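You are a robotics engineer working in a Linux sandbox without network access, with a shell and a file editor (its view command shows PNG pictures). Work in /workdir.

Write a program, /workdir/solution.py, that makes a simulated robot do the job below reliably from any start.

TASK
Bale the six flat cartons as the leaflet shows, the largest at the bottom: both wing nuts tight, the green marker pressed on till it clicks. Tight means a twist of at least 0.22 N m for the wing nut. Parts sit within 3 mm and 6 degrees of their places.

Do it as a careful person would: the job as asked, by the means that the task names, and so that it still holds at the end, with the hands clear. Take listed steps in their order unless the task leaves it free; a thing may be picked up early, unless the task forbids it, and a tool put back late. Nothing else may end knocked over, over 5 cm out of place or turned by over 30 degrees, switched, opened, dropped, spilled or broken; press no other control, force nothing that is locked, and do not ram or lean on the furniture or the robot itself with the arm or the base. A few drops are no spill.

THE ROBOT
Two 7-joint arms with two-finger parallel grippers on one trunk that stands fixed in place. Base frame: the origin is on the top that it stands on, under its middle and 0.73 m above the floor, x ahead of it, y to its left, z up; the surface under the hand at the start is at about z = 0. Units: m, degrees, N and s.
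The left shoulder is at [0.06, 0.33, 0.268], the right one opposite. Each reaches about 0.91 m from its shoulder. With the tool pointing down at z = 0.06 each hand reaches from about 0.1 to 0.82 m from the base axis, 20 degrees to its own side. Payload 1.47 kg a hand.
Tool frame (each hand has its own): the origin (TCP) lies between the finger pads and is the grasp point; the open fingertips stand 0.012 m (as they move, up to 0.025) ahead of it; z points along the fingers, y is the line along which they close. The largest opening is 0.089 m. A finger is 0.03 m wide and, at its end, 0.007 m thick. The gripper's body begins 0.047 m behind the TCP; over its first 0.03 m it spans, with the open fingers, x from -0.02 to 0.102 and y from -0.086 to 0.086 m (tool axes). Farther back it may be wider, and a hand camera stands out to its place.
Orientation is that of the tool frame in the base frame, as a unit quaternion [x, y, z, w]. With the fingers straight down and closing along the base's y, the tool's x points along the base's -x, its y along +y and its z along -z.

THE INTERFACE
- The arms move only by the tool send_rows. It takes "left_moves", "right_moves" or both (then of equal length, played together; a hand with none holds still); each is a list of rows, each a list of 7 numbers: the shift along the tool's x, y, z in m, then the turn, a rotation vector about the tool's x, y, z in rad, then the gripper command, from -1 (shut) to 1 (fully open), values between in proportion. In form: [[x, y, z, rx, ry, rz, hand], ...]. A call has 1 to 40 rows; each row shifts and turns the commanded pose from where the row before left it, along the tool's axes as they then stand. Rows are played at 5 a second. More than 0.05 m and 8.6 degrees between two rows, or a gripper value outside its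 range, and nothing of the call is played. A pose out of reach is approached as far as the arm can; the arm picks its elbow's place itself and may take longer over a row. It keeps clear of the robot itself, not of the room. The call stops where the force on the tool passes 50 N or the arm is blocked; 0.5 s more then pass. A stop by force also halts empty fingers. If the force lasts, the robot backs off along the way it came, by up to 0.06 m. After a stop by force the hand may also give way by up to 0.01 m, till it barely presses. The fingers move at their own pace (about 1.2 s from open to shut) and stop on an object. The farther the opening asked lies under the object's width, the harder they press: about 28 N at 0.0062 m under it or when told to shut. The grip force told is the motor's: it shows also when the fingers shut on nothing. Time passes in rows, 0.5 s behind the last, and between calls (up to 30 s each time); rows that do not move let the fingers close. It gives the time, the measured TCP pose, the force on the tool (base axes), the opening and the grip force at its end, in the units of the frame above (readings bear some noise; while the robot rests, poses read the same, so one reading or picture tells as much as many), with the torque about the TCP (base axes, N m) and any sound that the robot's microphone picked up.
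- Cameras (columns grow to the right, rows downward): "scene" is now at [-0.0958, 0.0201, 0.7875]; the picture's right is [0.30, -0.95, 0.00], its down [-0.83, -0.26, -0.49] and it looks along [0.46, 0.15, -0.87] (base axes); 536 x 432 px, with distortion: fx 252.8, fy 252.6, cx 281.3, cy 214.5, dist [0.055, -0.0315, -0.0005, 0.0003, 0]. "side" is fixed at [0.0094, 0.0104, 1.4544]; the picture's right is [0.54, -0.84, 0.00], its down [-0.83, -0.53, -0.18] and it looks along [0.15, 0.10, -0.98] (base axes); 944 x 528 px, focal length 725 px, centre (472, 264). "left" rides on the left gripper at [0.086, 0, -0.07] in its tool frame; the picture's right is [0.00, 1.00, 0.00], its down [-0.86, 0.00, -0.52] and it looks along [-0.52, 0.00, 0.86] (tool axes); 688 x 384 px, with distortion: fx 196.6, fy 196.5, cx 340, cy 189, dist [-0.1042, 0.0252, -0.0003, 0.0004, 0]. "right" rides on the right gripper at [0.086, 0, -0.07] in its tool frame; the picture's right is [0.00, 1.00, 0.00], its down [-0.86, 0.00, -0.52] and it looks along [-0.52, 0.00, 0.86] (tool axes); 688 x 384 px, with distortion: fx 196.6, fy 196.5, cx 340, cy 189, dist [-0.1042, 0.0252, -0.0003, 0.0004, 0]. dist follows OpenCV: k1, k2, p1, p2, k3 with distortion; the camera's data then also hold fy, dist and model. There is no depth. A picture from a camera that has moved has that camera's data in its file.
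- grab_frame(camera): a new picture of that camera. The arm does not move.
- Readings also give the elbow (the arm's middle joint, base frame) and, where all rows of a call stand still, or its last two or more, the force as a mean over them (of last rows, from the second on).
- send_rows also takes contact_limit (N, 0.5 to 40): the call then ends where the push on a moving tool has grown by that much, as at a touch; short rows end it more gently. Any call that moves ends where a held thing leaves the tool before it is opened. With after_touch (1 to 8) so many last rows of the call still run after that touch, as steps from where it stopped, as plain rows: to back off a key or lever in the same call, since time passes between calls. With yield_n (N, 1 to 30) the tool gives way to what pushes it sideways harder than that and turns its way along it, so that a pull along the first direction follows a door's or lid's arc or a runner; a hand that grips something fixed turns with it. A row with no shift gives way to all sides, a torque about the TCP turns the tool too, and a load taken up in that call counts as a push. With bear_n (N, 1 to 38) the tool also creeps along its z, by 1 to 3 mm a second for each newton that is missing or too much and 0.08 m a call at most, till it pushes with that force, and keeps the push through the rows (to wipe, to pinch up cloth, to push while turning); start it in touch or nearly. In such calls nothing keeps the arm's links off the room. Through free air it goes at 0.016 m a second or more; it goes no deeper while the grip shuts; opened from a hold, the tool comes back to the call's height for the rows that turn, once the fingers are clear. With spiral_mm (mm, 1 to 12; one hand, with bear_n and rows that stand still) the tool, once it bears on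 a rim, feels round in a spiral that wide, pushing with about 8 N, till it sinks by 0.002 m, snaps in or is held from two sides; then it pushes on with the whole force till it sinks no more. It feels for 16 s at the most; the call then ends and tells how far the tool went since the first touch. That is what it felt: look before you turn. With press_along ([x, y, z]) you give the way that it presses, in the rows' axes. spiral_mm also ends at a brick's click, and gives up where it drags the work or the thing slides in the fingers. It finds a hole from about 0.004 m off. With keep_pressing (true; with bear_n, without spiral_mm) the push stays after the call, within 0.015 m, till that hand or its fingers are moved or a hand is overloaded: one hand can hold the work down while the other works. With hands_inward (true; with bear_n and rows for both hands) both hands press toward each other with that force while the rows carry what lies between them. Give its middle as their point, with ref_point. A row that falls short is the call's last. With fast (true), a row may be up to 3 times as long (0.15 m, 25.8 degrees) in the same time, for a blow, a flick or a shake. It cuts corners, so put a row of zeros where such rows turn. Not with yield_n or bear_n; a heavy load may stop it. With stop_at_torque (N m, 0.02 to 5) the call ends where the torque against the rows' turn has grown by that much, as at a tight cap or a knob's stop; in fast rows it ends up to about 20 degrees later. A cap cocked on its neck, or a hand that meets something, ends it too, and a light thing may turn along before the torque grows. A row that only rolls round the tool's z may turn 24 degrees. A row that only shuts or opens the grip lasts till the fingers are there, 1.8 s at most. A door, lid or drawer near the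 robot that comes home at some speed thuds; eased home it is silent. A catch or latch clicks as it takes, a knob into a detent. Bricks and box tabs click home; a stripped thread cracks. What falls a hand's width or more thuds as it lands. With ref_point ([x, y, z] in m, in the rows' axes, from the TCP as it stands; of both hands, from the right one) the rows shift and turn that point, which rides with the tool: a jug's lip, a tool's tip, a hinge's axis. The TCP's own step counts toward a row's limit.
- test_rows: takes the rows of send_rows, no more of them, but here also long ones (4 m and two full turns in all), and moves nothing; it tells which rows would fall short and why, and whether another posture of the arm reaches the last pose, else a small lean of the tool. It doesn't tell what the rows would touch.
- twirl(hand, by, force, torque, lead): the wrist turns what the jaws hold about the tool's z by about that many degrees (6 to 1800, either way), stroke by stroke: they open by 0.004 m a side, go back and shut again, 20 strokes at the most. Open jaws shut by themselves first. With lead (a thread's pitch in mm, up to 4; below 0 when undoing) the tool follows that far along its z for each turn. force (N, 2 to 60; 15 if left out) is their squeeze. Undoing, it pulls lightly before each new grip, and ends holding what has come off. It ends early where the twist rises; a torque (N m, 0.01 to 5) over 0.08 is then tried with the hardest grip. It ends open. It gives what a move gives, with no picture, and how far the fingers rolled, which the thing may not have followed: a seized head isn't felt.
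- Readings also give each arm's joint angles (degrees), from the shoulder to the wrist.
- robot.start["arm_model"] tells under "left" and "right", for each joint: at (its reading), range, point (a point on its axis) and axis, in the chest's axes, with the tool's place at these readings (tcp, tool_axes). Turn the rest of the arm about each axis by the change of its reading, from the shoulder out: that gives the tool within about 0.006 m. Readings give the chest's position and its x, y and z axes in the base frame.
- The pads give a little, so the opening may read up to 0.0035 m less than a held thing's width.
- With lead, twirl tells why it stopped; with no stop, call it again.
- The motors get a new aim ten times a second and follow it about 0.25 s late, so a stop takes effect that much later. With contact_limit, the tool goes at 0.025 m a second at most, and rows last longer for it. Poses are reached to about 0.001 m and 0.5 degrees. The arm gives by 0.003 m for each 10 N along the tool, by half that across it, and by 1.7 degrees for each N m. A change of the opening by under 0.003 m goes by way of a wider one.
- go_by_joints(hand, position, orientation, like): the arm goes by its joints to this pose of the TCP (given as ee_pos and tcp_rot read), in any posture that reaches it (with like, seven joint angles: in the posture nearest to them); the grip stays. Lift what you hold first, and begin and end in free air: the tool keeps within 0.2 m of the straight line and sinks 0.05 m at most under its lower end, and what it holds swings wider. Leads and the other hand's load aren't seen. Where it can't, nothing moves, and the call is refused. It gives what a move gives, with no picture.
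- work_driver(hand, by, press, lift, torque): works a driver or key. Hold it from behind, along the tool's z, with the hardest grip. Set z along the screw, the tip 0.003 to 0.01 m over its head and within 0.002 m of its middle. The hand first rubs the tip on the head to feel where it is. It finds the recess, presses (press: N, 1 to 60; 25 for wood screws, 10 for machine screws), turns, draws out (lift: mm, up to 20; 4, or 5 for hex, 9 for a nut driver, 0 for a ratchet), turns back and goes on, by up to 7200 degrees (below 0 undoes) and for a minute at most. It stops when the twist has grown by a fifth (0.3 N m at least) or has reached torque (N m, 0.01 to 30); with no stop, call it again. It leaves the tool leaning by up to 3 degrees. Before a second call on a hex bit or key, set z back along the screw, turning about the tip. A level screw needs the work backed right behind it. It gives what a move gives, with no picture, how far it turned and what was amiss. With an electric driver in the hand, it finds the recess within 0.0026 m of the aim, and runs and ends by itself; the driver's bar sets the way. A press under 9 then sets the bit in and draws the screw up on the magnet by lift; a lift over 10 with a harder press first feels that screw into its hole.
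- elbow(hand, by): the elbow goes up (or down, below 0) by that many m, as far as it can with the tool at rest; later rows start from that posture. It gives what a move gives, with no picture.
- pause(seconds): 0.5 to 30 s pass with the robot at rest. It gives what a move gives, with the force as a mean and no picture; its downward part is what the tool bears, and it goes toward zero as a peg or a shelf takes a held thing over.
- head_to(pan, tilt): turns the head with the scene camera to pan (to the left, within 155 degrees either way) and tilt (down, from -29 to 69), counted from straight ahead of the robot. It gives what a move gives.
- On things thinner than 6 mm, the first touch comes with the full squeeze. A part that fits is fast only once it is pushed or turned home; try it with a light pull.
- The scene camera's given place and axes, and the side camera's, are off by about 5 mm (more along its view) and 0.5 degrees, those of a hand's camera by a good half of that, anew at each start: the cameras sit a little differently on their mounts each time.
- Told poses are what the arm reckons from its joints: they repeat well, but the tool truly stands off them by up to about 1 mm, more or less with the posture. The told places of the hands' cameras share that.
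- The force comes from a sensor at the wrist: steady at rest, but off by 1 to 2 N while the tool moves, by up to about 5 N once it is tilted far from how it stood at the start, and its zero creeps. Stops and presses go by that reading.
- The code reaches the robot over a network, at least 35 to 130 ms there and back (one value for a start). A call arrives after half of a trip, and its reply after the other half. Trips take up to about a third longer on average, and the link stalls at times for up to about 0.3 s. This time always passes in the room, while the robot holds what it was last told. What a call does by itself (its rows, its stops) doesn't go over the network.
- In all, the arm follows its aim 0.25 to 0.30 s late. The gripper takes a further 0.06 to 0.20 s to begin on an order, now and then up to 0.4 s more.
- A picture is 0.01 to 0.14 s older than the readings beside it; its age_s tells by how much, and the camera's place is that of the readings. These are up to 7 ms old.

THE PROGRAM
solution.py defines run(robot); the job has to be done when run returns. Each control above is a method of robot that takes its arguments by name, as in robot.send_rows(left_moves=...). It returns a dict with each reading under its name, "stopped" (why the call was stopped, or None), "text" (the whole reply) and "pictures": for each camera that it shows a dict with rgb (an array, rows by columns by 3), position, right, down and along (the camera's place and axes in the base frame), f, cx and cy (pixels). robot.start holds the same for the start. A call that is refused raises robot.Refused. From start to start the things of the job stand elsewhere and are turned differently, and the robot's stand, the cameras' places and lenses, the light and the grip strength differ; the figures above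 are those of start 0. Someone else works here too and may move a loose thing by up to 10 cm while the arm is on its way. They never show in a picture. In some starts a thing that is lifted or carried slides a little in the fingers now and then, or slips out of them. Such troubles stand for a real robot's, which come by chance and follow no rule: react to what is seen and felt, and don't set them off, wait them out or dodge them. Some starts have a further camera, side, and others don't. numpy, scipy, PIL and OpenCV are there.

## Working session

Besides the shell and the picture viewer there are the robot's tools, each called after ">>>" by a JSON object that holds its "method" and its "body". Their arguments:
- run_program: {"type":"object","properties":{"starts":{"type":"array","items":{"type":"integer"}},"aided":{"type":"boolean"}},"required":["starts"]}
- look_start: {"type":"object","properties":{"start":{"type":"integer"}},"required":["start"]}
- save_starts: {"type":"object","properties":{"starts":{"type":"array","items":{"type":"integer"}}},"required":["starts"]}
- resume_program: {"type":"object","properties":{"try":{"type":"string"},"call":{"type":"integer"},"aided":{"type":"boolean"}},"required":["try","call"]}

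Start 0 reads:
clock: 0.0
left_ee_pos: [0.3486, 0.305, 0.3653]
left_tcp_rot: [-0.001, 1.0, 0.0, -0.001]
left_contact_force: [0.0, 0.0, 0.0]
left_moment: [0.0, 0.0, 0.0]
left_opening: 0.0888
left_grasp_force: 0.0
left_joint angles: [66.2, -50.1, -35.0, 124.2, -26.4, 99.2, -142.5]
left_elbow: [0.008, 0.5232, 0.4888]
right_ee_pos: [0.3185, -0.0314, 0.3831]
right_tcp_rot: [-0.002, 1.0, 0.0, 0.002]
right_contact_force: [0.0, 0.0, 0.0]
right_moment: [0.0, 0.0, 0.0]
right_opening: 0.0888
right_grasp_force: 0.0
right_joint angles: [43.7, -15.4, 4.6, 107.4, 1.0, 87.9, -132.1]
right_elbow: [0.0379, -0.346, 0.5641]
chest position: [-0.0, -0.0001, 0.268]
chest axes: [[1.0, 0.0004, 0.0], [-0.0004, 1.0, 0.0], [0.0, 0.0, 1.0]]
head pan, tilt: [17.4, 60.9]
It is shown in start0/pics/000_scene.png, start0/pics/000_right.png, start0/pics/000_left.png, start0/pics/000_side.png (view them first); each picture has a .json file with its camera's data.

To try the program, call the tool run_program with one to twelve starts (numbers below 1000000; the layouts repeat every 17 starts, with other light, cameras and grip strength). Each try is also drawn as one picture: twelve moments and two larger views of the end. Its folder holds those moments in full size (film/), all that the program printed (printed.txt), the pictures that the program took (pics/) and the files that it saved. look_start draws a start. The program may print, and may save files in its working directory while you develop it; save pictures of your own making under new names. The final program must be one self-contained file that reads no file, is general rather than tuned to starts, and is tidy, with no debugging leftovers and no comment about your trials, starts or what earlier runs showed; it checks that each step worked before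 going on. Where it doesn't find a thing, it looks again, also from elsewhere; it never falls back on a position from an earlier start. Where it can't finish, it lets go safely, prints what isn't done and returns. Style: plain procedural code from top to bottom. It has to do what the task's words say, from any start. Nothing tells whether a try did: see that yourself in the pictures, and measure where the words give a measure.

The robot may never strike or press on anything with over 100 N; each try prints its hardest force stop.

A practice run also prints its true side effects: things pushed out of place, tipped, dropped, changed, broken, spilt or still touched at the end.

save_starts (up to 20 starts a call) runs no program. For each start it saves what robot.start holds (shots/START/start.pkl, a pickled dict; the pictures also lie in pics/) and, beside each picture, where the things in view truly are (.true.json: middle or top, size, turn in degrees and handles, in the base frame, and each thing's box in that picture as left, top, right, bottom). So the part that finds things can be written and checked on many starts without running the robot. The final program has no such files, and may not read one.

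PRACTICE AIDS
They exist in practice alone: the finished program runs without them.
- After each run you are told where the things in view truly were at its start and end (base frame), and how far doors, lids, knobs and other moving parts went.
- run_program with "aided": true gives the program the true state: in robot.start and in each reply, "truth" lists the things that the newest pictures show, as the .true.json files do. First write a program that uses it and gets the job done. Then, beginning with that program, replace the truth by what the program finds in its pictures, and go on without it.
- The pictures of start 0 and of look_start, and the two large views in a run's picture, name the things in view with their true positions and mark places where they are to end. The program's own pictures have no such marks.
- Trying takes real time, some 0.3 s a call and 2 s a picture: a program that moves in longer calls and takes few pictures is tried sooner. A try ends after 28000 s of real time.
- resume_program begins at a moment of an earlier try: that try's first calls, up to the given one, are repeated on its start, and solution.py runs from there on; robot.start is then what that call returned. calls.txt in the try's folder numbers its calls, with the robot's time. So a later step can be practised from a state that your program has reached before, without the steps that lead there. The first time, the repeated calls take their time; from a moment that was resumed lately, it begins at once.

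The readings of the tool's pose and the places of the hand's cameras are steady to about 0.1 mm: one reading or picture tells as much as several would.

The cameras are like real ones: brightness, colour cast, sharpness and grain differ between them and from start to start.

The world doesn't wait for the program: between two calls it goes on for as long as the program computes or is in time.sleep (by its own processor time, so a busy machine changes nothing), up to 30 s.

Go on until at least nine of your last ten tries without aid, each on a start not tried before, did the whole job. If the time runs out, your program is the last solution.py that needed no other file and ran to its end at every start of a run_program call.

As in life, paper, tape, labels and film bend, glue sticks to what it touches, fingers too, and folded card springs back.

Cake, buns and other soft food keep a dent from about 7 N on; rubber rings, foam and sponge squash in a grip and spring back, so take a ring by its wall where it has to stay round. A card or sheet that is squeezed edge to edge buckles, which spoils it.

```bash
cd /workdir; ls -laR . | head -50; cat start0/pics/*.json; nproc; free -g
```

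```text
.:
total 16
drwxr-xr-x  4 agent agent 4096 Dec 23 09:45 .
drwxr-xr-x 22 root  root  4096 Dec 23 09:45 ..
drwxr-xr-x  2 agent agent 4096 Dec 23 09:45 pics
drwxr-xr-x  3 agent agent 4096 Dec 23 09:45 start0

./pics:
total 8
drwxr-xr-x 2 agent agent 4096 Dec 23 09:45 .
drwxr-xr-x 4 agent agent 4096 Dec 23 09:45 ..

./start0:
total 12
drwxr-xr-x 3 agent agent 4096 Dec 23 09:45 .
drwxr-xr-x 4 agent agent 4096 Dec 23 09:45 ..
drwxr-xr-x 2 agent agent 4096 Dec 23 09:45 pics

./start0/pics:
total 1672
drwxr-xr-x 2 agent agent   4096 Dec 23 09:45 .
drwxr-xr-x 3 agent agent   4096 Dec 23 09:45 ..
-rw-r--r-- 1 agent agent    274 Jan  1  1970 000_left.json
-rw-r--r-- 1 agent agent 313076 Jan  1  1970 000_left.png
-rw-r--r-- 1 agent agent    270 Jan  1  1970 000_right.json
-rw-r--r-- 1 agent agent 360329 Jan  1  1970 000_right.png
-rw-r--r-- 1 agent agent    277 Jan  1  1970 000_scene.json
-rw-r--r-- 1 agent agent 286402 Jan  1  1970 000_scene.png
-rw-r--r-- 1 agent agent    196 Jan  1  1970 000_side.json
-rw-r--r-- 1 agent agent 721194 Jan  1  1970 000_side.png
{"position": [0.2628, 0.3036, 0.4341], "right": [-0.0019, 1.0, 0.0002], "down": [0.8565, 0.0014, 0.5161], "along": [0.5161, 0.0012, -0.8565], "f": 196.6, "cx": 340.0, "cy": 189.0, "fy": 196.5, "dist": [-0.1042, 0.0252, -0.0003, 0.0004, 0], "model": "radial", "age_s": 0.024}{"position": [0.231, -0.031, 0.4524], "right": [-0.004, 1.0, 0.0001], "down": [0.854, 0.0034, 0.5201], "along": [0.5201, 0.0023, -0.854], "f": 196.6, "cx": 340.0, "cy": 189.0, "fy": 196.5, "dist": [-0.1042, 0.0252, -0.0003, 0.0004, 0], "model": "radial", "age_s": 0.021}{"position": [-0.0958, 0.0201, 0.7875], "right": [0.2995, -0.9541, 0.0], "down": [-0.8335, -0.2617, -0.4866], "along": [0.4643, 0.1458, -0.8736], "f": 252.8, "cx": 281.3, "cy": 214.5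, "fy": 252.6, "dist": [0.055, -0.0315, -0.0005, 0.0003, 0], "model": "radial", "age_s": 0.038}{"position": [0.0094, 0.0104, 1.4544], "right": [0.5412, -0.8409, 0.0], "down": [-0.8266, -0.5321, -0.1835], "along": [0.1543, 0.0993, -0.983], "f": 725.3, "cx": 472.0, "cy": 264.0, "age_s": 0.03}2
               total        used        free      shared  buff/cache   available
Mem:               3           0           3           0           0           3
Swap:              0           0           0
```

View /workdir/start0/pics/000_scene.png

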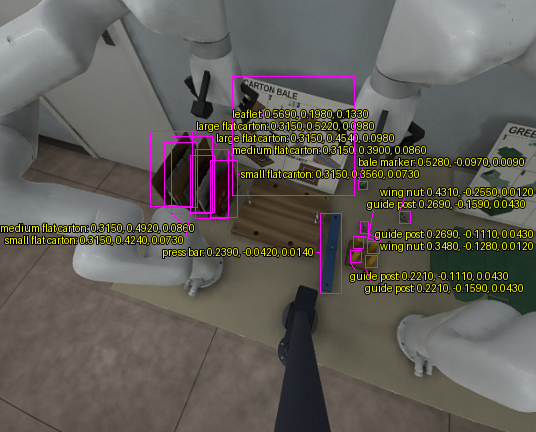

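View /workdir/start0/pics/000_side.png

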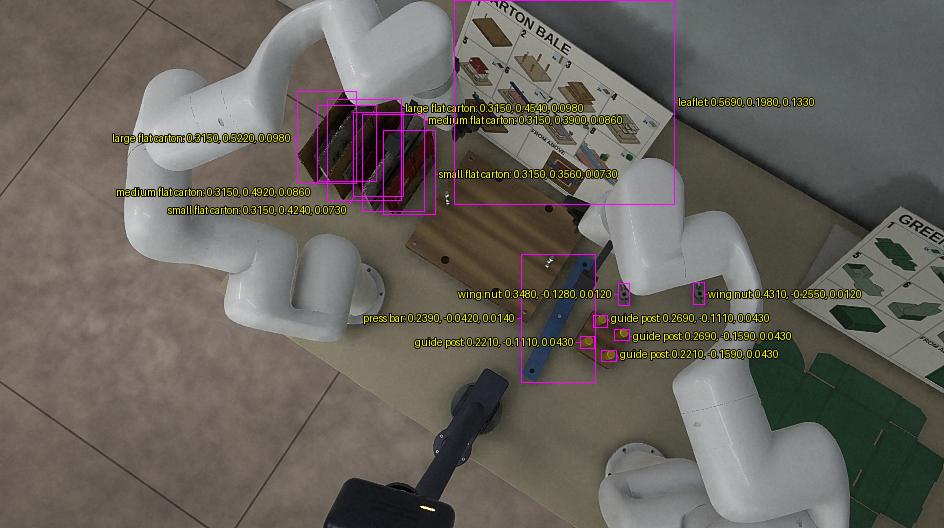

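View /workdir/start0/pics/000_left.png

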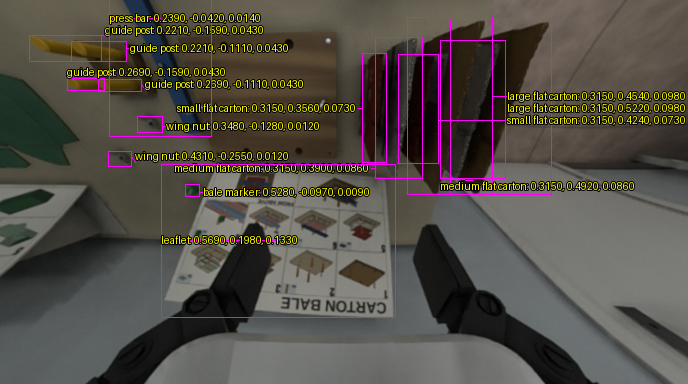

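View /workdir/start0/pics/000_right.png

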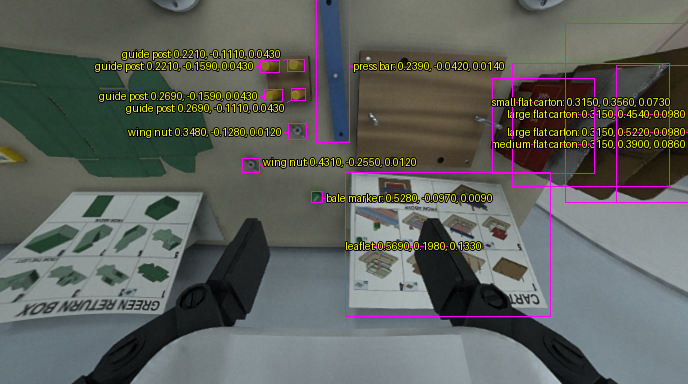

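>>> {"method": "save_starts", "body": {"starts": [0,1,2,3,4,5,6,7,8,9,10,11,12,13,14,15,16]}}

```text
shots/0: start.pkl, pics/000_scene.true.json, pics/000_right.true.json, pics/000_left.true.json, pics/000_side.true.json
shots/1: start.pkl, pics/000_scene.true.json, pics/000_right.true.json, pics/000_left.true.json, pics/000_side.true.json
shots/2: start.pkl, pics/000_scene.true.json, pics/000_right.true.json, pics/000_left.true.json, pics/000_side.true.json
shots/3: start.pkl, pics/000_scene.true.json, pics/000_right.true.json, pics/000_left.true.json, pics/000_side.true.json
shots/4: start.pkl, pics/000_scene.true.json, pics/000_right.true.json, pics/000_left.true.json, pics/000_side.true.json
shots/5: start.pkl, pics/000_scene.true.json, pics/000_right.true.json, pics/000_left.true.json, pics/000_side.true.json
shots/6: start.pkl, pics/000_scene.true.json, pics/000_right.true.json, pics/000_left.true.json, pics/000_side.true.json
shots/7: start.pkl, pics/000_scene.true.json, pics/000_right.true.json, pics/000_left.true.json, pics/000_side.true.json
shots/8: start.pkl, pics/000_scene.true.json, pics/000_right.true.json, pics/000_left.true.json, pics/000_side.true.json
shots/9: start.pkl, pics/000_scene.true.json, pics/000_right.true.json, pics/000_left.true.json, pics/000_side.true.json
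shots/10: start.pkl, pics/000_scene.true.json, pics/000_right.true.json, pics/000_left.true.json, pics/000_side.true.json
shots/11: start.pkl, pics/000_scene.true.json, pics/000_right.true.json, pics/000_left.true.json, pics/000_side.true.json
shots/12: start.pkl, pics/000_scene.true.json, pics/000_right.true.json, pics/000_left.true.json, pics/000_side.true.json
shots/13: start.pkl, pics/000_scene.true.json, pics/000_right.true.json, pics/000_left.true.json, pics/000_side.true.json
shots/14: start.pkl, pics/000_scene.true.json, pics/000_right.true.json, pics/000_left.true.json, pics/000_side.true.json
shots/15: start.pkl, pics/000_scene.true.json, pics/000_right.true.json, pics/000_left.true.json, pics/000_side.true.json
shots/16: start.pkl, pics/000_scene.true.json, pics/000_right.true.json, pics/000_left.true.json, pics/000_side.true.json
```

```bash
cd /workdir; ls -R shots/0; cat shots/0/pics/000_side.true.json; python3 -c "
import pickle
s=pickle.load(open('shots/0/start.pkl','rb'))
for k,v in s.items():
    if k=='pictures':
        for c,p in v.items(): print(c,{a:(b if a!='rgb' else b.shape) for a,b in p.items()})
    else: print(k,':',v)
"; python3 -V; python3 -c "import cv2,scipy,numpy;print(cv2.__version__,scipy.__version__,numpy.__version__)"; pip list 2>/dev/null
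```

```text
shots/0:
pics
start.pkl

shots/0/pics:
000_left.json
000_left.png
000_left.true.json
000_right.json
000_right.png
000_right.true.json
000_scene.json
000_scene.png
000_scene.true.json
000_side.json
000_side.png
000_side.true.json
{"time_s": 0.0, "things": [{"name": "guide post", "centre": [0.221, -0.111, 0.043], "size": [0.016, 0.016, 0.08], "yaw": 90.0, "tilt": 0, "foot_top_z": [0.003, 0.083], "box": [580, 336, 594, 348]}, {"name": "guide post", "centre": [0.269, -0.111, 0.043], "size": [0.016, 0.016, 0.08], "yaw": 90.0, "tilt": 0, "foot_top_z": [0.003, 0.083], "box": [593, 315, 607, 327]}, {"name": "guide post", "centre": [0.221, -0.159, 0.043], "size": [0.016, 0.016, 0.08], "yaw": 90.0, "tilt": 0, "foot_top_z": [0.003, 0.083], "box": [601, 350, 616, 361]}, {"name": "guide post", "centre": [0.269, -0.159, 0.043], "size": [0.016, 0.016, 0.08], "yaw": 90.0, "tilt": 0, "foot_top_z": [0.003, 0.083], "box": [614, 329, 629, 340]}, {"name": "large flat carton", "centre": [0.315, 0.522, 0.098], "size": [0.22, 0.18, 0.007], "yaw": 0.0, "tilt": 92, "foot_top_z": [0.008, 0.188], "box": [297, 91, 356, 183]}, {"name": "large flat carton", "centre": [0.315, 0.454, 0.098], "size": [0.22, 0.18, 0.007], "yaw": 0.0, "tilt": 92, "foot_top_z": [0.008, 0.188], "box": [327, 99, 401, 200]}, {"name": "medium flat carton", "centre": [0.315, 0.492, 0.086], "size": [0.19, 0.155, 0.007], "yaw": 0.0, "tilt": 90, "foot_top_z": [0.008, 0.163], "box": [317, 105, 376, 181]}, {"name": "medium flat carton", "centre": [0.315, 0.39, 0.086], "size": [0.19, 0.155, 0.007], "yaw": 0.0, "tilt": 90, "foot_top_z": [0.008, 0.163], "box": [362, 114, 424, 211]}, {"name": "small flat carton", "centre": [0.315, 0.424, 0.073], "size": [0.16, 0.13, 0.007], "yaw": 0.0, "tilt": 90, "foot_top_z": [0.008, 0.138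], "box": [353, 112, 403, 196]}, {"name": "small flat carton", "centre": [0.315, 0.356, 0.073], "size": [0.16, 0.13, 0.007], "yaw": 0.0, "tilt": 90, "foot_top_z": [0.008, 0.138], "box": [383, 130, 435, 214]}, {"name": "press bar", "centre": [0.239, -0.042, 0.014], "size": [0.27, 0.032, 0.028], "yaw": 5.0, "tilt": 0, "foot_top_z": [0.0, 0.028], "box": [521, 254, 595, 382]}, {"name": "wing nut", "centre": [0.348, -0.128, 0.012], "size": [0.046, 0.019, 0.023], "yaw": -134.0, "tilt": 0, "foot_top_z": [0.0, 0.023], "box": [618, 283, 629, 305]}, {"name": "wing nut", "centre": [0.431, -0.255, 0.012], "size": [0.046, 0.019, 0.023], "yaw": -138.0, "tilt": 0, "foot_top_z": [0.0, 0.023], "box": [693, 282, 704, 304]}, {"name": "bale marker", "centre": [0.528, -0.097, 0.009], "size": [0.028, 0.028, 0.018], "yaw": -40.0, "tilt": 0, "foot_top_z": [0.0, 0.018]}, {"name": "leaflet", "centre": [0.569, 0.198, 0.133], "size": [0.42, 0.193, 0.265], "yaw": -95.0, "tilt": 0, "foot_top_z": [0.0, 0.265], "box": [454, 0, 674, 204]}]}stopped : None
text : clock: 0.0
left_ee_pos: [0.3486, 0.305, 0.3653]
left_tcp_rot: [-0.001, 1.0, 0.0, -0.001]
left_contact_force: [0.0, 0.0, 0.0]
left_moment: [0.0, 0.0, 0.0]
left_opening: 0.0888
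left_grasp_force: 0.0
left_joint angles: [66.2, -50.1, -35.0, 124.2, -26.4, 99.2, -142.5]
left_elbow: [0.008, 0.5232, 0.4888]
right_ee_pos: [0.3185, -0.0314, 0.3831]
right_tcp_rot: [-0.002, 1.0, 0.0, 0.002]
right_contact_force: [0.0, 0.0, 0.0]
right_moment: [0.0, 0.0, 0.0]
right_opening: 0.0888
right_grasp_force: 0.0
right_joint angles: [43.7, -15.4, 4.6, 107.4, 1.0, 87.9, -132.1]
right_elbow: [0.0379, -0.346, 0.5641]
chest position: [-0.0, -0.0001, 0.268]
chest axes: [[1.0, 0.0004, 0.0], [-0.0004, 1.0, 0.0], [0.0, 0.0, 1.0]]
head pan, tilt: [17.4, 60.9]
clock : 0.0
left_ee_pos : [0.3486, 0.305, 0.3653]
left_tcp_rot : [-0.001, 1.0, 0.0, -0.001]
left_contact_force : [0.0, 0.0, 0.0]
left_moment : [0.0, 0.0, 0.0]
left_opening : 0.0888
left_grasp_force : 0.0
left_joint angles : [66.2, -50.1, -35.0, 124.2, -26.4, 99.2, -142.5]
left_elbow : [0.008, 0.5232, 0.4888]
right_ee_pos : [0.3185, -0.0314, 0.3831]
right_tcp_rot : [-0.002, 1.0, 0.0, 0.002]
right_contact_force : [0.0, 0.0, 0.0]
right_moment : [0.0, 0.0, 0.0]
right_opening : 0.0888
right_grasp_force : 0.0
right_joint angles : [43.7, -15.4, 4.6, 107.4, 1.0, 87.9, -132.1]
right_elbow : [0.0379, -0.346, 0.5641]
chest position : [-0.0, -0.0001, 0.268]
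chest axes : [[1.0, 0.0004, 0.0], [-0.0004, 1.0, 0.0], [0.0, 0.0, 1.0]]
head pan, tilt : [17.4, 60.9]
scene {'position': array([-0.0958,  0.0201,  0.7875]), 'right': array([ 0.2995, -0.9541,  0.    ]), 'down': array([-0.8335, -0.2617, -0.4866]), 'along': array([ 0.4643,  0.1458, -0.8736]), 'f': 252.8, 'cx': 281.3, 'cy': 214.5, 'fy': 252.6, 'dist': array([ 0.055 , -0.0315, -0.0005,  0.0003,  0.    ]), 'model': 'radial', 'age_s': 0.038, 'rgb': (432, 536, 3)}
right {'position': array([ 0.231 , -0.031 ,  0.4524]), 'right': array([-4.e-03,  1.e+00,  1.e-04]), 'down': array([0.854 , 0.0034, 0.5201]), 'along': array([ 0.5201,  0.0023, -0.854 ]), 'f': 196.6, 'cx': 340.0, 'cy': 189.0, 'fy': 196.5, 'dist': array([-0.1042,  0.0252, -0.0003,  0.0004,  0.    ]), 'model': 'radial', 'age_s': 0.021, 'rgb': (384, 688, 3)}
left {'position': array([0.2628, 0.3036, 0.4341]), 'right': array([-1.9e-03,  1.0e+00,  2.0e-04]), 'down': array([0.8565, 0.0014, 0.5161]), 'along': array([ 0.5161,  0.0012, -0.8565]), 'f': 196.6, 'cx': 340.0, 'cy': 189.0, 'fy': 196.5, 'dist': array([-0.1042,  0.0252, -0.0003,  0.0004,  0.    ]), 'model': 'radial', 'age_s': 0.024, 'rgb': (384, 688, 3)}
side {'position': array([0.0094, 0.0104, 1.4544]), 'right': array([ 0.5412, -0.8409,  0.    ]), 'down': array([-0.8266, -0.5321, -0.1835]), 'along': array([ 0.1543,  0.0993, -0.983 ]), 'f': 725.3, 'cx': 472.0, 'cy': 264.0, 'age_s': 0.03, 'rgb': (528, 944, 3)}
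arm_model : {'left': {'at': [66.21, -50.1, -35.04, 124.16, -26.42, 99.21, -142.48], 'range': [[-175.0, 175.0], [-116.0, 118.0], [-175.0, 175.0], [-3.0, 181.0], [-175.0, 175.0], [-95.0, 178.0], [-175.0, 175.0]], 'point': [[0.06, 0.33, 0.0], [0.06, 0.33, 0.0], [-0.0307, 0.5357, 0.188], [0.008, 0.5226, 0.221], [0.2887, 0.3512, 0.344], [0.2887, 0.3512, 0.344], [0.3489, 0.3049, 0.247]], 'axis': [[0.0, 0.0, -1.0], [0.915, 0.4034, 0.0], [0.3094, -0.702, -0.6415], [0.6006, 0.6673, -0.4405], [-0.7838, 0.6002, -0.1595], [0.6082, 0.7938, -0.0013], [0.0013, 0.0007, 1.0]], 'slides': [False, False, False, False, False, False, False], 'tcp': [0.3487, 0.3048, 0.0972], 'tool_axes': [[-1.0, -0.0011, 0.0013], [-0.0011, 1.0, -0.0007], [-0.0013, -0.0007, -1.0]]}, 'right': {'at': [43.66, -15.36, 4.61, 107.35, 1.04, 87.85, -132.09], 'range': [[-175.0, 175.0], [-116.0, 118.0], [-175.0, 175.0], [-3.0, 181.0], [-175.0, 175.0], [-95.0, 178.0], [-175.0, 175.0]], 'point': [[0.06, -0.33, 0.0], [0.06, -0.33, 0.0], [0.0039, -0.3836, 0.2826], [0.0374, -0.3457, 0.2964], [0.2668, -0.0879, 0.3617], [0.2668, -0.0879, 0.3617], [0.3179, -0.0314, 0.2648]], 'axis': [[0.0, 0.0, 1.0], [-0.6904, 0.7234, 0.0], [-0.1916, -0.1829, 0.9643], [-0.7443, 0.6675, -0.0213], [0.6678, 0.7435, -0.0356], [-0.744, 0.6682, -0.0031], [0.0036, -0.0007, -1.0]], 'slides': [False, False, False, False, False, False, False], 'tcp': [0.3185, -0.0315, 0.115], 'tool_axes': [[-1.0, -0.0029, -0.0036], [-0.0029, 1.0, -0.0007], [0.0036, -0.0007, -1.0]]}}
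Python 3.13.15
4.12.0 1.16.1 2.3.5
```

```bash
cd /workdir; python3 -c "
import json,glob,pickle
for i in range(17):
    s=pickle.load(open(f'shots/{i}/start.pkl','rb'))
    th={}
    for f in glob.glob(f'shots/{i}/pics/*.true.json'):
        for t in json.load(open(f))['things']:
            th[(t['name'],tuple(t['centre']))]=t
    print('---',i,list(s['pictures']),s['left_ee_pos'],s['right_ee_pos'],s['chest position'],s['head pan, tilt'])
    for k in sorted(th):
        t=th[k]; print('   ',t['name'],t['centre'],t['size'],t['yaw'],t['tilt'],{a:b for a,b in t.items() if a not in ('name','centre','size','yaw','tilt','box','foot_top_z')} or '')
"
```

```text
--- 0 ['scene', 'right', 'left', 'side'] [0.3486, 0.305, 0.3653] [0.3185, -0.0314, 0.3831] [-0.0, -0.0001, 0.268] [17.4, 60.9]
    bale marker [0.528, -0.097, 0.009] [0.028, 0.028, 0.018] -40.0 0 
    guide post [0.221, -0.159, 0.043] [0.016, 0.016, 0.08] 90.0 0 
    guide post [0.221, -0.111, 0.043] [0.016, 0.016, 0.08] 90.0 0 
    guide post [0.269, -0.159, 0.043] [0.016, 0.016, 0.08] 90.0 0 
    guide post [0.269, -0.111, 0.043] [0.016, 0.016, 0.08] 90.0 0 
    large flat carton [0.315, 0.454, 0.098] [0.22, 0.18, 0.007] 0.0 92 
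    large flat carton [0.315, 0.522, 0.098] [0.22, 0.18, 0.007] 0.0 92 
    leaflet [0.569, 0.198, 0.133] [0.42, 0.193, 0.265] -95.0 0 
    medium flat carton [0.315, 0.39, 0.086] [0.19, 0.155, 0.007] 0.0 90 
    medium flat carton [0.315, 0.492, 0.086] [0.19, 0.155, 0.007] 0.0 90 
    press bar [0.239, -0.042, 0.014] [0.27, 0.032, 0.028] 5.0 0 
    small flat carton [0.315, 0.356, 0.073] [0.16, 0.13, 0.007] 0.0 90 
    small flat carton [0.315, 0.424, 0.073] [0.16, 0.13, 0.007] 0.0 90 
    wing nut [0.348, -0.128, 0.012] [0.046, 0.019, 0.023] -134.0 0 
    wing nut [0.431, -0.255, 0.012] [0.046, 0.019, 0.023] -138.0 0 Traceback (most recent call last):
  File "<string>", line 9, in <module>
    print('---',i,list(s['pictures']),s['left_ee_pos'],s['right_ee_pos'],s['chest position'],s['head pan, tilt'])
                                                                                             ~^^^^^^^^^^^^^^^^^^
KeyError: 'head pan, tilt'
```

```bash
cd /workdir; python3 -c "
import json,glob,pickle
for i in range(17):
    s=pickle.load(open(f'shots/{i}/start.pkl','rb'))
    th={}
    for f in glob.glob(f'shots/{i}/pics/*.true.json'):
        for t in json.load(open(f))['things']:
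            th[(t['name'],tuple(t['centre']))]=t
    print('---',i,list(s['pictures']),s['left_ee_pos'],s['right_ee_pos'],s['chest position'],s.get('head pan, tilt'), s['pictures']['scene']['position'], s['arm_model']['left']['point'][0])
    for k in sorted(th):
        t=th[k]; print('   ',t['name'],t['centre'],t['size'] if i<3 else '',t['yaw'],t['tilt'],{a:b for a,b in t.items() if a not in ('name','centre','size','yaw','tilt','box','foot_top_z')} or '')
"
```

```text
--- 0 ['scene', 'right', 'left', 'side'] [0.3486, 0.305, 0.3653] [0.3185, -0.0314, 0.3831] [-0.0, -0.0001, 0.268] [17.4, 60.9] [-0.0958  0.0201  0.7875] [0.06, 0.33, 0.0]
    bale marker [0.528, -0.097, 0.009] [0.028, 0.028, 0.018] -40.0 0 
    guide post [0.221, -0.159, 0.043] [0.016, 0.016, 0.08] 90.0 0 
    guide post [0.221, -0.111, 0.043] [0.016, 0.016, 0.08] 90.0 0 
    guide post [0.269, -0.159, 0.043] [0.016, 0.016, 0.08] 90.0 0 
    guide post [0.269, -0.111, 0.043] [0.016, 0.016, 0.08] 90.0 0 
    large flat carton [0.315, 0.454, 0.098] [0.22, 0.18, 0.007] 0.0 92 
    large flat carton [0.315, 0.522, 0.098] [0.22, 0.18, 0.007] 0.0 92 
    leaflet [0.569, 0.198, 0.133] [0.42, 0.193, 0.265] -95.0 0 
    medium flat carton [0.315, 0.39, 0.086] [0.19, 0.155, 0.007] 0.0 90 
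    medium flat carton [0.315, 0.492, 0.086] [0.19, 0.155, 0.007] 0.0 90 
    press bar [0.239, -0.042, 0.014] [0.27, 0.032, 0.028] 5.0 0 
    small flat carton [0.315, 0.356, 0.073] [0.16, 0.13, 0.007] 0.0 90 
    small flat carton [0.315, 0.424, 0.073] [0.16, 0.13, 0.007] 0.0 90 
    wing nut [0.348, -0.128, 0.012] [0.046, 0.019, 0.023] -134.0 0 
    wing nut [0.431, -0.255, 0.012] [0.046, 0.019, 0.023] -138.0 0 
--- 1 ['scene', 'right', 'left', 'side'] [0.3874, 0.2527, 0.3172] [0.379, -0.0991, 0.369] [0.0, 0.0001, 0.268] None [ 0.6247 -0.3804  0.833 ] [0.06, 0.33, 0.0]
    bale marker [0.462, -0.188, 0.009] [0.028, 0.028, 0.018] 140.0 0 
    guide post [0.221, -0.209, 0.043] [0.016, 0.016, 0.08] 90.0 0 
    guide post [0.221, -0.161, 0.043] [0.016, 0.016, 0.08] 90.0 0 
    guide post [0.269, -0.209, 0.043] [0.016, 0.016, 0.08] 90.0 0 
    guide post [0.269, -0.161, 0.043] [0.016, 0.016, 0.08] 90.0 0 
    large flat carton [0.315, 0.404, 0.098] [0.22, 0.18, 0.007] 0.0 92 
    large flat carton [0.315, 0.472, 0.098] [0.22, 0.18, 0.007] 0.0 92 
    leaflet [0.563, 0.194, 0.133] [0.42, 0.193, 0.265] -89.0 0 
    medium flat carton [0.315, 0.34, 0.086] [0.19, 0.155, 0.007] 0.0 90 
    medium flat carton [0.315, 0.442, 0.086] [0.19, 0.155, 0.007] 0.0 90 
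    press bar [0.34, -0.099, 0.014] [0.27, 0.032, 0.028] -7.0 0 
    small flat carton [0.315, 0.306, 0.073] [0.16, 0.13, 0.007] 0.0 90 
    small flat carton [0.315, 0.374, 0.073] [0.16, 0.13, 0.007] 0.0 90 
    wing nut [0.209, -0.278, 0.012] [0.046, 0.019, 0.023] 68.0 0 
    wing nut [0.296, -0.263, 0.012] [0.046, 0.019, 0.023] 113.0 0 
--- 2 ['scene', 'right', 'left', 'side'] [0.4759, 0.3873, 0.3128] [0.3809, -0.0919, 0.2934] [0.0, -0.0001, 0.2679] None [ 0.6224 -0.374   0.9343] [0.06, 0.33, 0.0]
    bale marker [0.645, -0.139, 0.009] [0.028, 0.028, 0.018] 47.0 0 Traceback (most recent call last):
  File "<string>", line 11, in <module>
    t=th[k]; print('   ',t['name'],t['centre'],t['size'] if i<3 else '',t['yaw'],t['tilt'],{a:b for a,b in t.items() if a not in ('name','centre','size','yaw','tilt','box','foot_top_z')} or '')
                                               ~^^^^^^^^
KeyError: 'size'
```

```bash
cd /workdir; python3 -c "
import json,glob,pickle
for i in range(2,17):
    s=pickle.load(open(f'shots/{i}/start.pkl','rb'))
    th={}
    for f in glob.glob(f'shots/{i}/pics/*.true.json'):
        for t in json.load(open(f))['things']:
            th[(t['name'],tuple(t.get('centre',t.get('top',[]))))]=t
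    print('---',i,list(s['pictures']),s['left_ee_pos'],s['right_ee_pos'],s.get('head pan, tilt'), s['pictures']['scene']['position'])
    line=''
    for k in sorted(th):
        t=th[k]
        if 'size' not in t: print('   ??',t); continue
        line+=' | %s %s %s'%(t['name'].split()[0][:5]+t['name'].split()[-1][:1],' '.join('%d'%round(1000*c) for c in t['centre'][:2]),int(t['yaw']))
    print(line)
"
```

```text
--- 2 ['scene', 'right', 'left', 'side'] [0.4759, 0.3873, 0.3128] [0.3809, -0.0919, 0.2934] None [ 0.6224 -0.374   0.9343]
   ?? {'name': 'green return box lid flap', 'centre': [0.33, -0.425, 0.002], 'handles': [[0.33, -0.407, 0.002]], 'moves': 'turns', 'axis': [1.0, 0.0, 0.0], 'pivot': [0.33, -0.449, 0.002], 'now': -0.0, 'shut_open': [90.0, 0.0]}
 | balem 645 -139 47 | guidep 221 -209 90 | guidep 221 -161 90 | guidep 269 -209 90 | guidep 269 -161 90 | largec 315 404 0 | largec 315 472 0 | leafll 580 137 -97 | mediuc 315 340 0 | mediuc 315 442 0 | pressb 215 -96 2 | smallc 315 306 0 | smallc 315 374 0 | wingn 380 -279 95 | wingn 440 -128 -96
--- 3 ['scene', 'right', 'left', 'side'] [0.3752, 0.3351, 0.3049] [0.5128, -0.0037, 0.321] None [0.5758 0.5773 0.9108]
 | balem 396 -181 137 | guidep 171 -159 90 | guidep 171 -111 90 | guidep 219 -159 90 | guidep 219 -111 90 | largec 265 454 0 | largec 265 522 0 | leafll 554 109 -94 | mediuc 265 390 0 | mediuc 265 492 0 | pressb 257 -34 -3 | smallc 265 356 0 | smallc 265 424 0 | wingn 334 -148 -24 | wingn 343 -248 144
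--- 4 ['scene', 'right', 'left', 'side'] [0.3814, 0.3118, 0.3217] [0.4626, 0.0075, 0.3395] None [ 0.0758 -0.5995  0.6193]
 | balem 499 -106 80 | guidep 221 -159 90 | guidep 221 -111 90 | guidep 269 -159 90 | guidep 269 -111 90 | largec 315 454 0 | largec 315 522 0 | leafll 614 150 -90 | mediuc 315 390 0 | mediuc 315 492 0 | pressb 363 -28 -5 | smallc 315 356 0 | smallc 315 424 0 | wingn 159 -205 -10 | wingn 379 -100 84
--- 5 ['scene', 'right', 'left', 'side'] [0.3835, 0.2587, 0.307] [0.3839, -0.0754, 0.321] None [0.5847 0.5128 0.962 ]
 | balem 429 -206 39 | guidep 221 -209 90 | guidep 221 -161 90 | guidep 269 -209 90 | guidep 269 -161 90 | largec 315 404 0 | largec 315 472 0 | leafll 578 51 -95 | mediuc 315 340 0 | mediuc 315 442 0 | pressb 313 -304 -13 | smallc 315 306 0 | smallc 315 374 0 | wingn 327 -135 -109 | wingn 406 -131 -146
--- 6 ['scene', 'right', 'left', 'side'] [0.0682, 0.7308, 0.3776] [0.3887, 0.0487, 0.3222] None [0.0211 0.7912 0.9924]
   ?? {'name': 'green return box lid flap', 'centre': [0.33, -0.225, 0.002], 'handles': [[0.33, -0.207, 0.002]], 'moves': 'turns', 'axis': [1.0, 0.0, 0.0], 'pivot': [0.33, -0.249, 0.002], 'now': -0.0, 'shut_open': [90.0, 0.0]}
 | balem 519 -23 10 | guidep 221 -9 90 | guidep 221 39 90 | guidep 269 -9 90 | guidep 269 39 90 | largec 315 604 0 | largec 315 672 0 | mediuc 315 540 0 | mediuc 315 642 0 | pressb 119 -70 -71 | smallc 315 506 0 | smallc 315 574 0 | wingn 332 -31 120 | wingn 397 27 148
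--- 7 ['scene', 'right', 'left', 'side'] [0.3687, 0.2801, 0.3165] [0.5067, -0.0577, 0.3552] None [ 0.3924 -0.5589  0.7626]
 | balem 491 -188 -6 | guidep 221 -209 90 | guidep 221 -161 90 | guidep 269 -209 90 | guidep 269 -161 90 | largec 315 404 0 | largec 315 472 0 | leafll 578 174 -84 | mediuc 315 340 0 | mediuc 315 442 0 | pressb 328 -94 0 | smallc 315 306 0 | smallc 315 374 0 | wingn 410 -159 -71 | wingn 546 -88 -166
--- 8 ['scene', 'right', 'left', 'side'] [0.3448, 0.1856, 0.3557] [0.3843, -0.0767, 0.3653] None [ 0.2057 -0.626   0.8042]
 | balem 510 -250 12 | guidep 221 -209 90 | guidep 221 -161 90 | guidep 269 -209 90 | guidep 269 -161 90 | largec 315 404 0 | largec 315 472 0 | leafll 589 158 -93 | mediuc 315 340 0 | mediuc 315 442 0 | pressb 314 -94 6 | smallc 315 306 0 | smallc 315 374 0 | wingn 321 -259 -135 | wingn 494 -192 101
--- 9 ['scene', 'right', 'left', 'side'] [0.4136, 0.2675, 0.3099] [0.3819, -0.0862, 0.3431] None [ 0.571  -0.5662  0.7795]
 | balem 605 -121 27 | guidep 221 -209 90 | guidep 221 -161 90 | guidep 269 -209 90 | guidep 269 -161 90 | largec 315 404 0 | largec 315 472 0 | leafll 594 161 -93 | mediuc 315 340 0 | mediuc 315 442 0 | pressb 345 -88 -1 | smallc 315 306 0 | smallc 315 374 0 | wingn 459 -147 82 | wingn 482 -273 -135
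--- 10 ['scene', 'right', 'left', 'side'] [0.3716, 0.2764, 0.3212] [0.3787, -0.0974, 0.3669] None [ 0.5934 -0.5971  0.6443]
 | balem 445 -155 -5 | guidep 221 -209 90 | guidep 221 -161 90 | guidep 269 -209 90 | guidep 269 -161 90 | largec 315 404 0 | largec 315 472 0 | leafll 565 140 -94 | mediuc 315 340 0 | mediuc 315 442 0 | pressb 262 -96 -179 | smallc 315 306 0 | smallc 315 374 0 | wingn 268 -284 -70 | wingn 511 -129 -103
--- 11 ['scene', 'right', 'left', 'side'] [0.3629, 0.148, 0.3231] [0.3706, -0.127, 0.3797] None [ 0.1927 -0.6985  0.8228]
 | balem 440 -230 -174 | guidep 221 -259 90 | guidep 221 -211 90 | guidep 269 -259 90 | guidep 269 -211 90 | largec 315 354 0 | largec 315 422 0 | leafll 580 61 -100 | mediuc 315 290 0 | mediuc 315 392 0 | pressb 336 -363 -176 | smallc 315 256 0 | smallc 315 324 0 | wingn 344 -170 92 | wingn 405 -157 42
--- 12 ['scene', 'right', 'left', 'side'] [0.3508, 0.4356, 0.3462] [0.3893, 0.045, 0.3322] None [ 0.4922 -0.5552  0.7101]
 | balem 602 -91 88 | guidep 221 -109 90 | guidep 221 -61 90 | guidep 269 -109 90 | guidep 269 -61 90 | largec 315 504 0 | largec 315 572 0 | leafll 601 224 -90 | mediuc 315 440 0 | mediuc 315 542 0 | pressb 108 113 -96 | smallc 315 406 0 | smallc 315 474 0 | wingn 302 -180 45 | wingn 404 -77 10
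--- 13 ['scene', 'right', 'left', 'side'] [0.2028, 0.7044, 0.3837] [0.4628, 0.0019, 0.3358] None [-0.1711 -0.1557  0.9578]
 | balem 523 -108 -81 | guidep 221 -109 90 | guidep 221 -61 90 | guidep 269 -109 90 | guidep 269 -61 90 | largec 315 504 0 | largec 315 572 0 | leafll 617 224 -91 | mediuc 315 440 0 | mediuc 315 542 0 | pressb 364 17 5 | smallc 315 406 0 | smallc 315 474 0 | wingn 349 -158 151 | wingn 445 -57 1
--- 14 ['scene', 'right', 'left', 'side'] [0.3959, 0.2412, 0.3298] [0.377, -0.1058, 0.3397] None [ 0.106  -0.6733  0.6449]
 | balem 440 -224 84 | guidep 221 -209 90 | guidep 221 -161 90 | guidep 269 -209 90 | guidep 269 -161 90 | largec 315 404 0 | largec 315 472 0 | leafll 608 90 -90 | mediuc 315 340 0 | mediuc 315 442 0 | pressb 330 -81 2 | smallc 315 306 0 | smallc 315 374 0 | wingn 373 -272 171 | wingn 442 -169 5
--- 15 ['scene', 'right', 'left', 'side'] [0.0688, 0.7298, 0.2905] [0.3861, 0.0665, 0.2993] None [0.3345 0.9495 0.9488]
   ?? {'name': 'green return box lid flap', 'centre': [0.33, -0.225, 0.002], 'handles': [[0.33, -0.207, 0.002]], 'moves': 'turns', 'axis': [1.0, 0.0, 0.0], 'pivot': [0.33, -0.249, 0.002], 'now': -0.0, 'shut_open': [90.0, 0.0], 'box': [-98, 211, 16, 259]}
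 | balem 605 -4 -135 | guidep 221 -9 90 | guidep 221 39 90 | guidep 269 -9 90 | guidep 269 39 90 | largec 315 604 0 | largec 315 672 0 | leafll 618 279 -91 | mediuc 315 540 0 | mediuc 315 642 0 | pressb 297 99 -6 | smallc 315 506 0 | smallc 315 574 0 | wingn 337 -36 66 | wingn 482 63 91
--- 16 ['scene', 'right', 'left', 'side'] [0.3565, 0.1622, 0.3256] [0.362, -0.1488, 0.3615] None [0.2586 0.7397 0.8294]
 | balem 430 -103 83 | guidep 221 -209 90 | guidep 221 -161 90 | guidep 269 -209 90 | guidep 269 -161 90 | largec 315 404 0 | largec 315 472 0 | leafll 594 180 -83 | mediuc 315 340 0 | mediuc 315 442 0 | pressb 245 -75 -15 | smallc 315 306 0 | smallc 315 374 0 | wingn 315 -253 -96 | wingn 367 -298 9
```

```bash
cd /workdir; python3 -c "
import pickle,numpy as np,cv2
ims=[]
for i in range(17):
    s=pickle.load(open(f'shots/{i}/start.pkl','rb'))
    print(i,{c:(p['rgb'].shape,p['f'],np.round(p['position'],2).tolist()) for c,p in s['pictures'].items()})
    ims.append(cv2.resize(s['pictures']['scene']['rgb'],(480,387)))
ims=ims[1:]
g=np.vstack([np.hstack(ims[r*4:r*4+4]) for r in range(4)])
cv2.imwrite('pics/sc.png',g[...,::-1])
s=pickle.load(open('shots/0/start.pkl','rb'))
cv2.imwrite('pics/side0.png',cv2.resize(s['pictures']['side']['rgb'][0:420,280:760],None,fx=3,fy=3,interpolation=cv2.INTER_CUBIC)[...,::-1])
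"
```

```text
0 {'scene': ((432, 536, 3), 252.8, [-0.1, 0.02, 0.79]), 'right': ((384, 688, 3), 196.6, [0.23, -0.03, 0.45]), 'left': ((384, 688, 3), 196.6, [0.26, 0.3, 0.43]), 'side': ((528, 944, 3), 725.3, [0.01, 0.01, 1.45])}
1 {'scene': ((432, 536, 3), 399.3, [0.62, -0.38, 0.83]), 'right': ((384, 688, 3), 196.6, [0.29, -0.1, 0.44]), 'left': ((384, 688, 3), 196.6, [0.3, 0.25, 0.39]), 'side': ((528, 944, 3), 602.7, [0.03, 0.04, 1.06])}
2 {'scene': ((432, 536, 3), 365.1, [0.62, -0.37, 0.93]), 'right': ((384, 688, 3), 196.6, [0.29, -0.09, 0.36]), 'left': ((384, 688, 3), 196.6, [0.39, 0.39, 0.38]), 'side': ((528, 944, 3), 725.3, [-0.06, 0.38, 1.38])}
3 {'scene': ((432, 536, 3), 444.1, [0.58, 0.58, 0.91]), 'right': ((384, 688, 3), 196.6, [0.43, -0.0, 0.39]), 'left': ((384, 688, 3), 196.6, [0.29, 0.34, 0.37]), 'side': ((528, 944, 3), 593.9, [-0.04, -0.1, 1.04])}
4 {'scene': ((432, 536, 3), 547.6, [0.08, -0.6, 0.62]), 'right': ((384, 688, 3), 196.6, [0.38, 0.01, 0.41]), 'left': ((384, 688, 3), 196.6, [0.3, 0.31, 0.39]), 'side': ((528, 944, 3), 567.5, [0.03, 0.08, 1.05])}
5 {'scene': ((432, 536, 3), 458.2, [0.58, 0.51, 0.96]), 'right': ((384, 688, 3), 196.6, [0.3, -0.08, 0.39]), 'left': ((384, 688, 3), 196.6, [0.3, 0.26, 0.38]), 'side': ((528, 944, 3), 714.0, [-0.08, 0.04, 1.1])}
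6 {'scene': ((432, 536, 3), 597.4, [0.02, 0.79, 0.99]), 'right': ((384, 688, 3), 196.6, [0.3, 0.05, 0.39]), 'left': ((384, 688, 3), 196.6, [-0.02, 0.73, 0.45]), 'side': ((528, 944, 3), 721.6, [0.19, 0.41, 1.52])}
7 {'scene': ((432, 536, 3), 533.1, [0.39, -0.56, 0.76]), 'right': ((384, 688, 3), 196.6, [0.42, -0.06, 0.42]), 'left': ((384, 688, 3), 196.6, [0.28, 0.28, 0.39]), 'side': ((528, 944, 3), 725.3, [-0.13, -0.01, 1.37])}
8 {'scene': ((432, 536, 3), 543.9, [0.21, -0.63, 0.8]), 'right': ((384, 688, 3), 196.6, [0.3, -0.08, 0.43]), 'left': ((384, 688, 3), 196.6, [0.26, 0.18, 0.42]), 'side': ((528, 944, 3), 716.4, [0.0, 0.93, 0.57])}
9 {'scene': ((432, 536, 3), 388.1, [0.57, -0.57, 0.78]), 'right': ((384, 688, 3), 196.6, [0.3, -0.09, 0.41]), 'left': ((384, 688, 3), 196.6, [0.33, 0.27, 0.38]), 'side': ((528, 944, 3), 696.9, [-0.06, 0.08, 1.05])}
10 {'scene': ((432, 536, 3), 488.4, [0.59, -0.6, 0.64]), 'right': ((384, 688, 3), 196.6, [0.29, -0.1, 0.44]), 'left': ((384, 688, 3), 196.6, [0.28, 0.27, 0.39]), 'side': ((528, 944, 3), 699.2, [0.05, 0.23, 1.05])}
11 {'scene': ((432, 536, 3), 513.0, [0.19, -0.7, 0.82]), 'right': ((384, 688, 3), 196.6, [0.28, -0.13, 0.45]), 'left': ((384, 688, 3), 196.6, [0.28, 0.15, 0.39]), 'side': ((528, 944, 3), 725.3, [-0.13, 0.04, 1.08])}
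12 {'scene': ((432, 536, 3), 435.7, [0.49, -0.56, 0.71]), 'right': ((384, 688, 3), 196.6, [0.3, 0.05, 0.4]), 'left': ((384, 688, 3), 196.6, [0.26, 0.43, 0.42]), 'side': ((528, 944, 3), 501.5, [0.04, -0.08, 1.05])}
13 {'scene': ((432, 536, 3), 488.2, [-0.17, -0.16, 0.96]), 'right': ((384, 688, 3), 196.6, [0.38, 0.0, 0.41]), 'left': ((384, 688, 3), 196.6, [0.12, 0.7, 0.45]), 'side': ((528, 944, 3), 725.3, [0.06, 0.37, 1.14])}
14 {'scene': ((432, 536, 3), 521.6, [0.11, -0.67, 0.64]), 'right': ((384, 688, 3), 196.6, [0.29, -0.1, 0.41]), 'left': ((384, 688, 3), 196.6, [0.31, 0.24, 0.4]), 'side': ((528, 944, 3), 725.3, [0.08, 0.14, 1.09])}
15 {'scene': ((432, 536, 3), 511.9, [0.33, 0.95, 0.95]), 'right': ((384, 688, 3), 196.6, [0.3, 0.07, 0.37]), 'left': ((384, 688, 3), 196.6, [-0.02, 0.73, 0.36]), 'side': ((528, 944, 3), 725.3, [-0.05, 0.39, 1.11])}
16 {'scene': ((432, 536, 3), 589.9, [0.26, 0.74, 0.83]), 'right': ((384, 688, 3), 196.6, [0.28, -0.15, 0.43]), 'left': ((384, 688, 3), 196.6, [0.27, 0.16, 0.39]), 'side': ((528, 944, 3), 725.3, [-0.06, 0.1, 1.06])}
```

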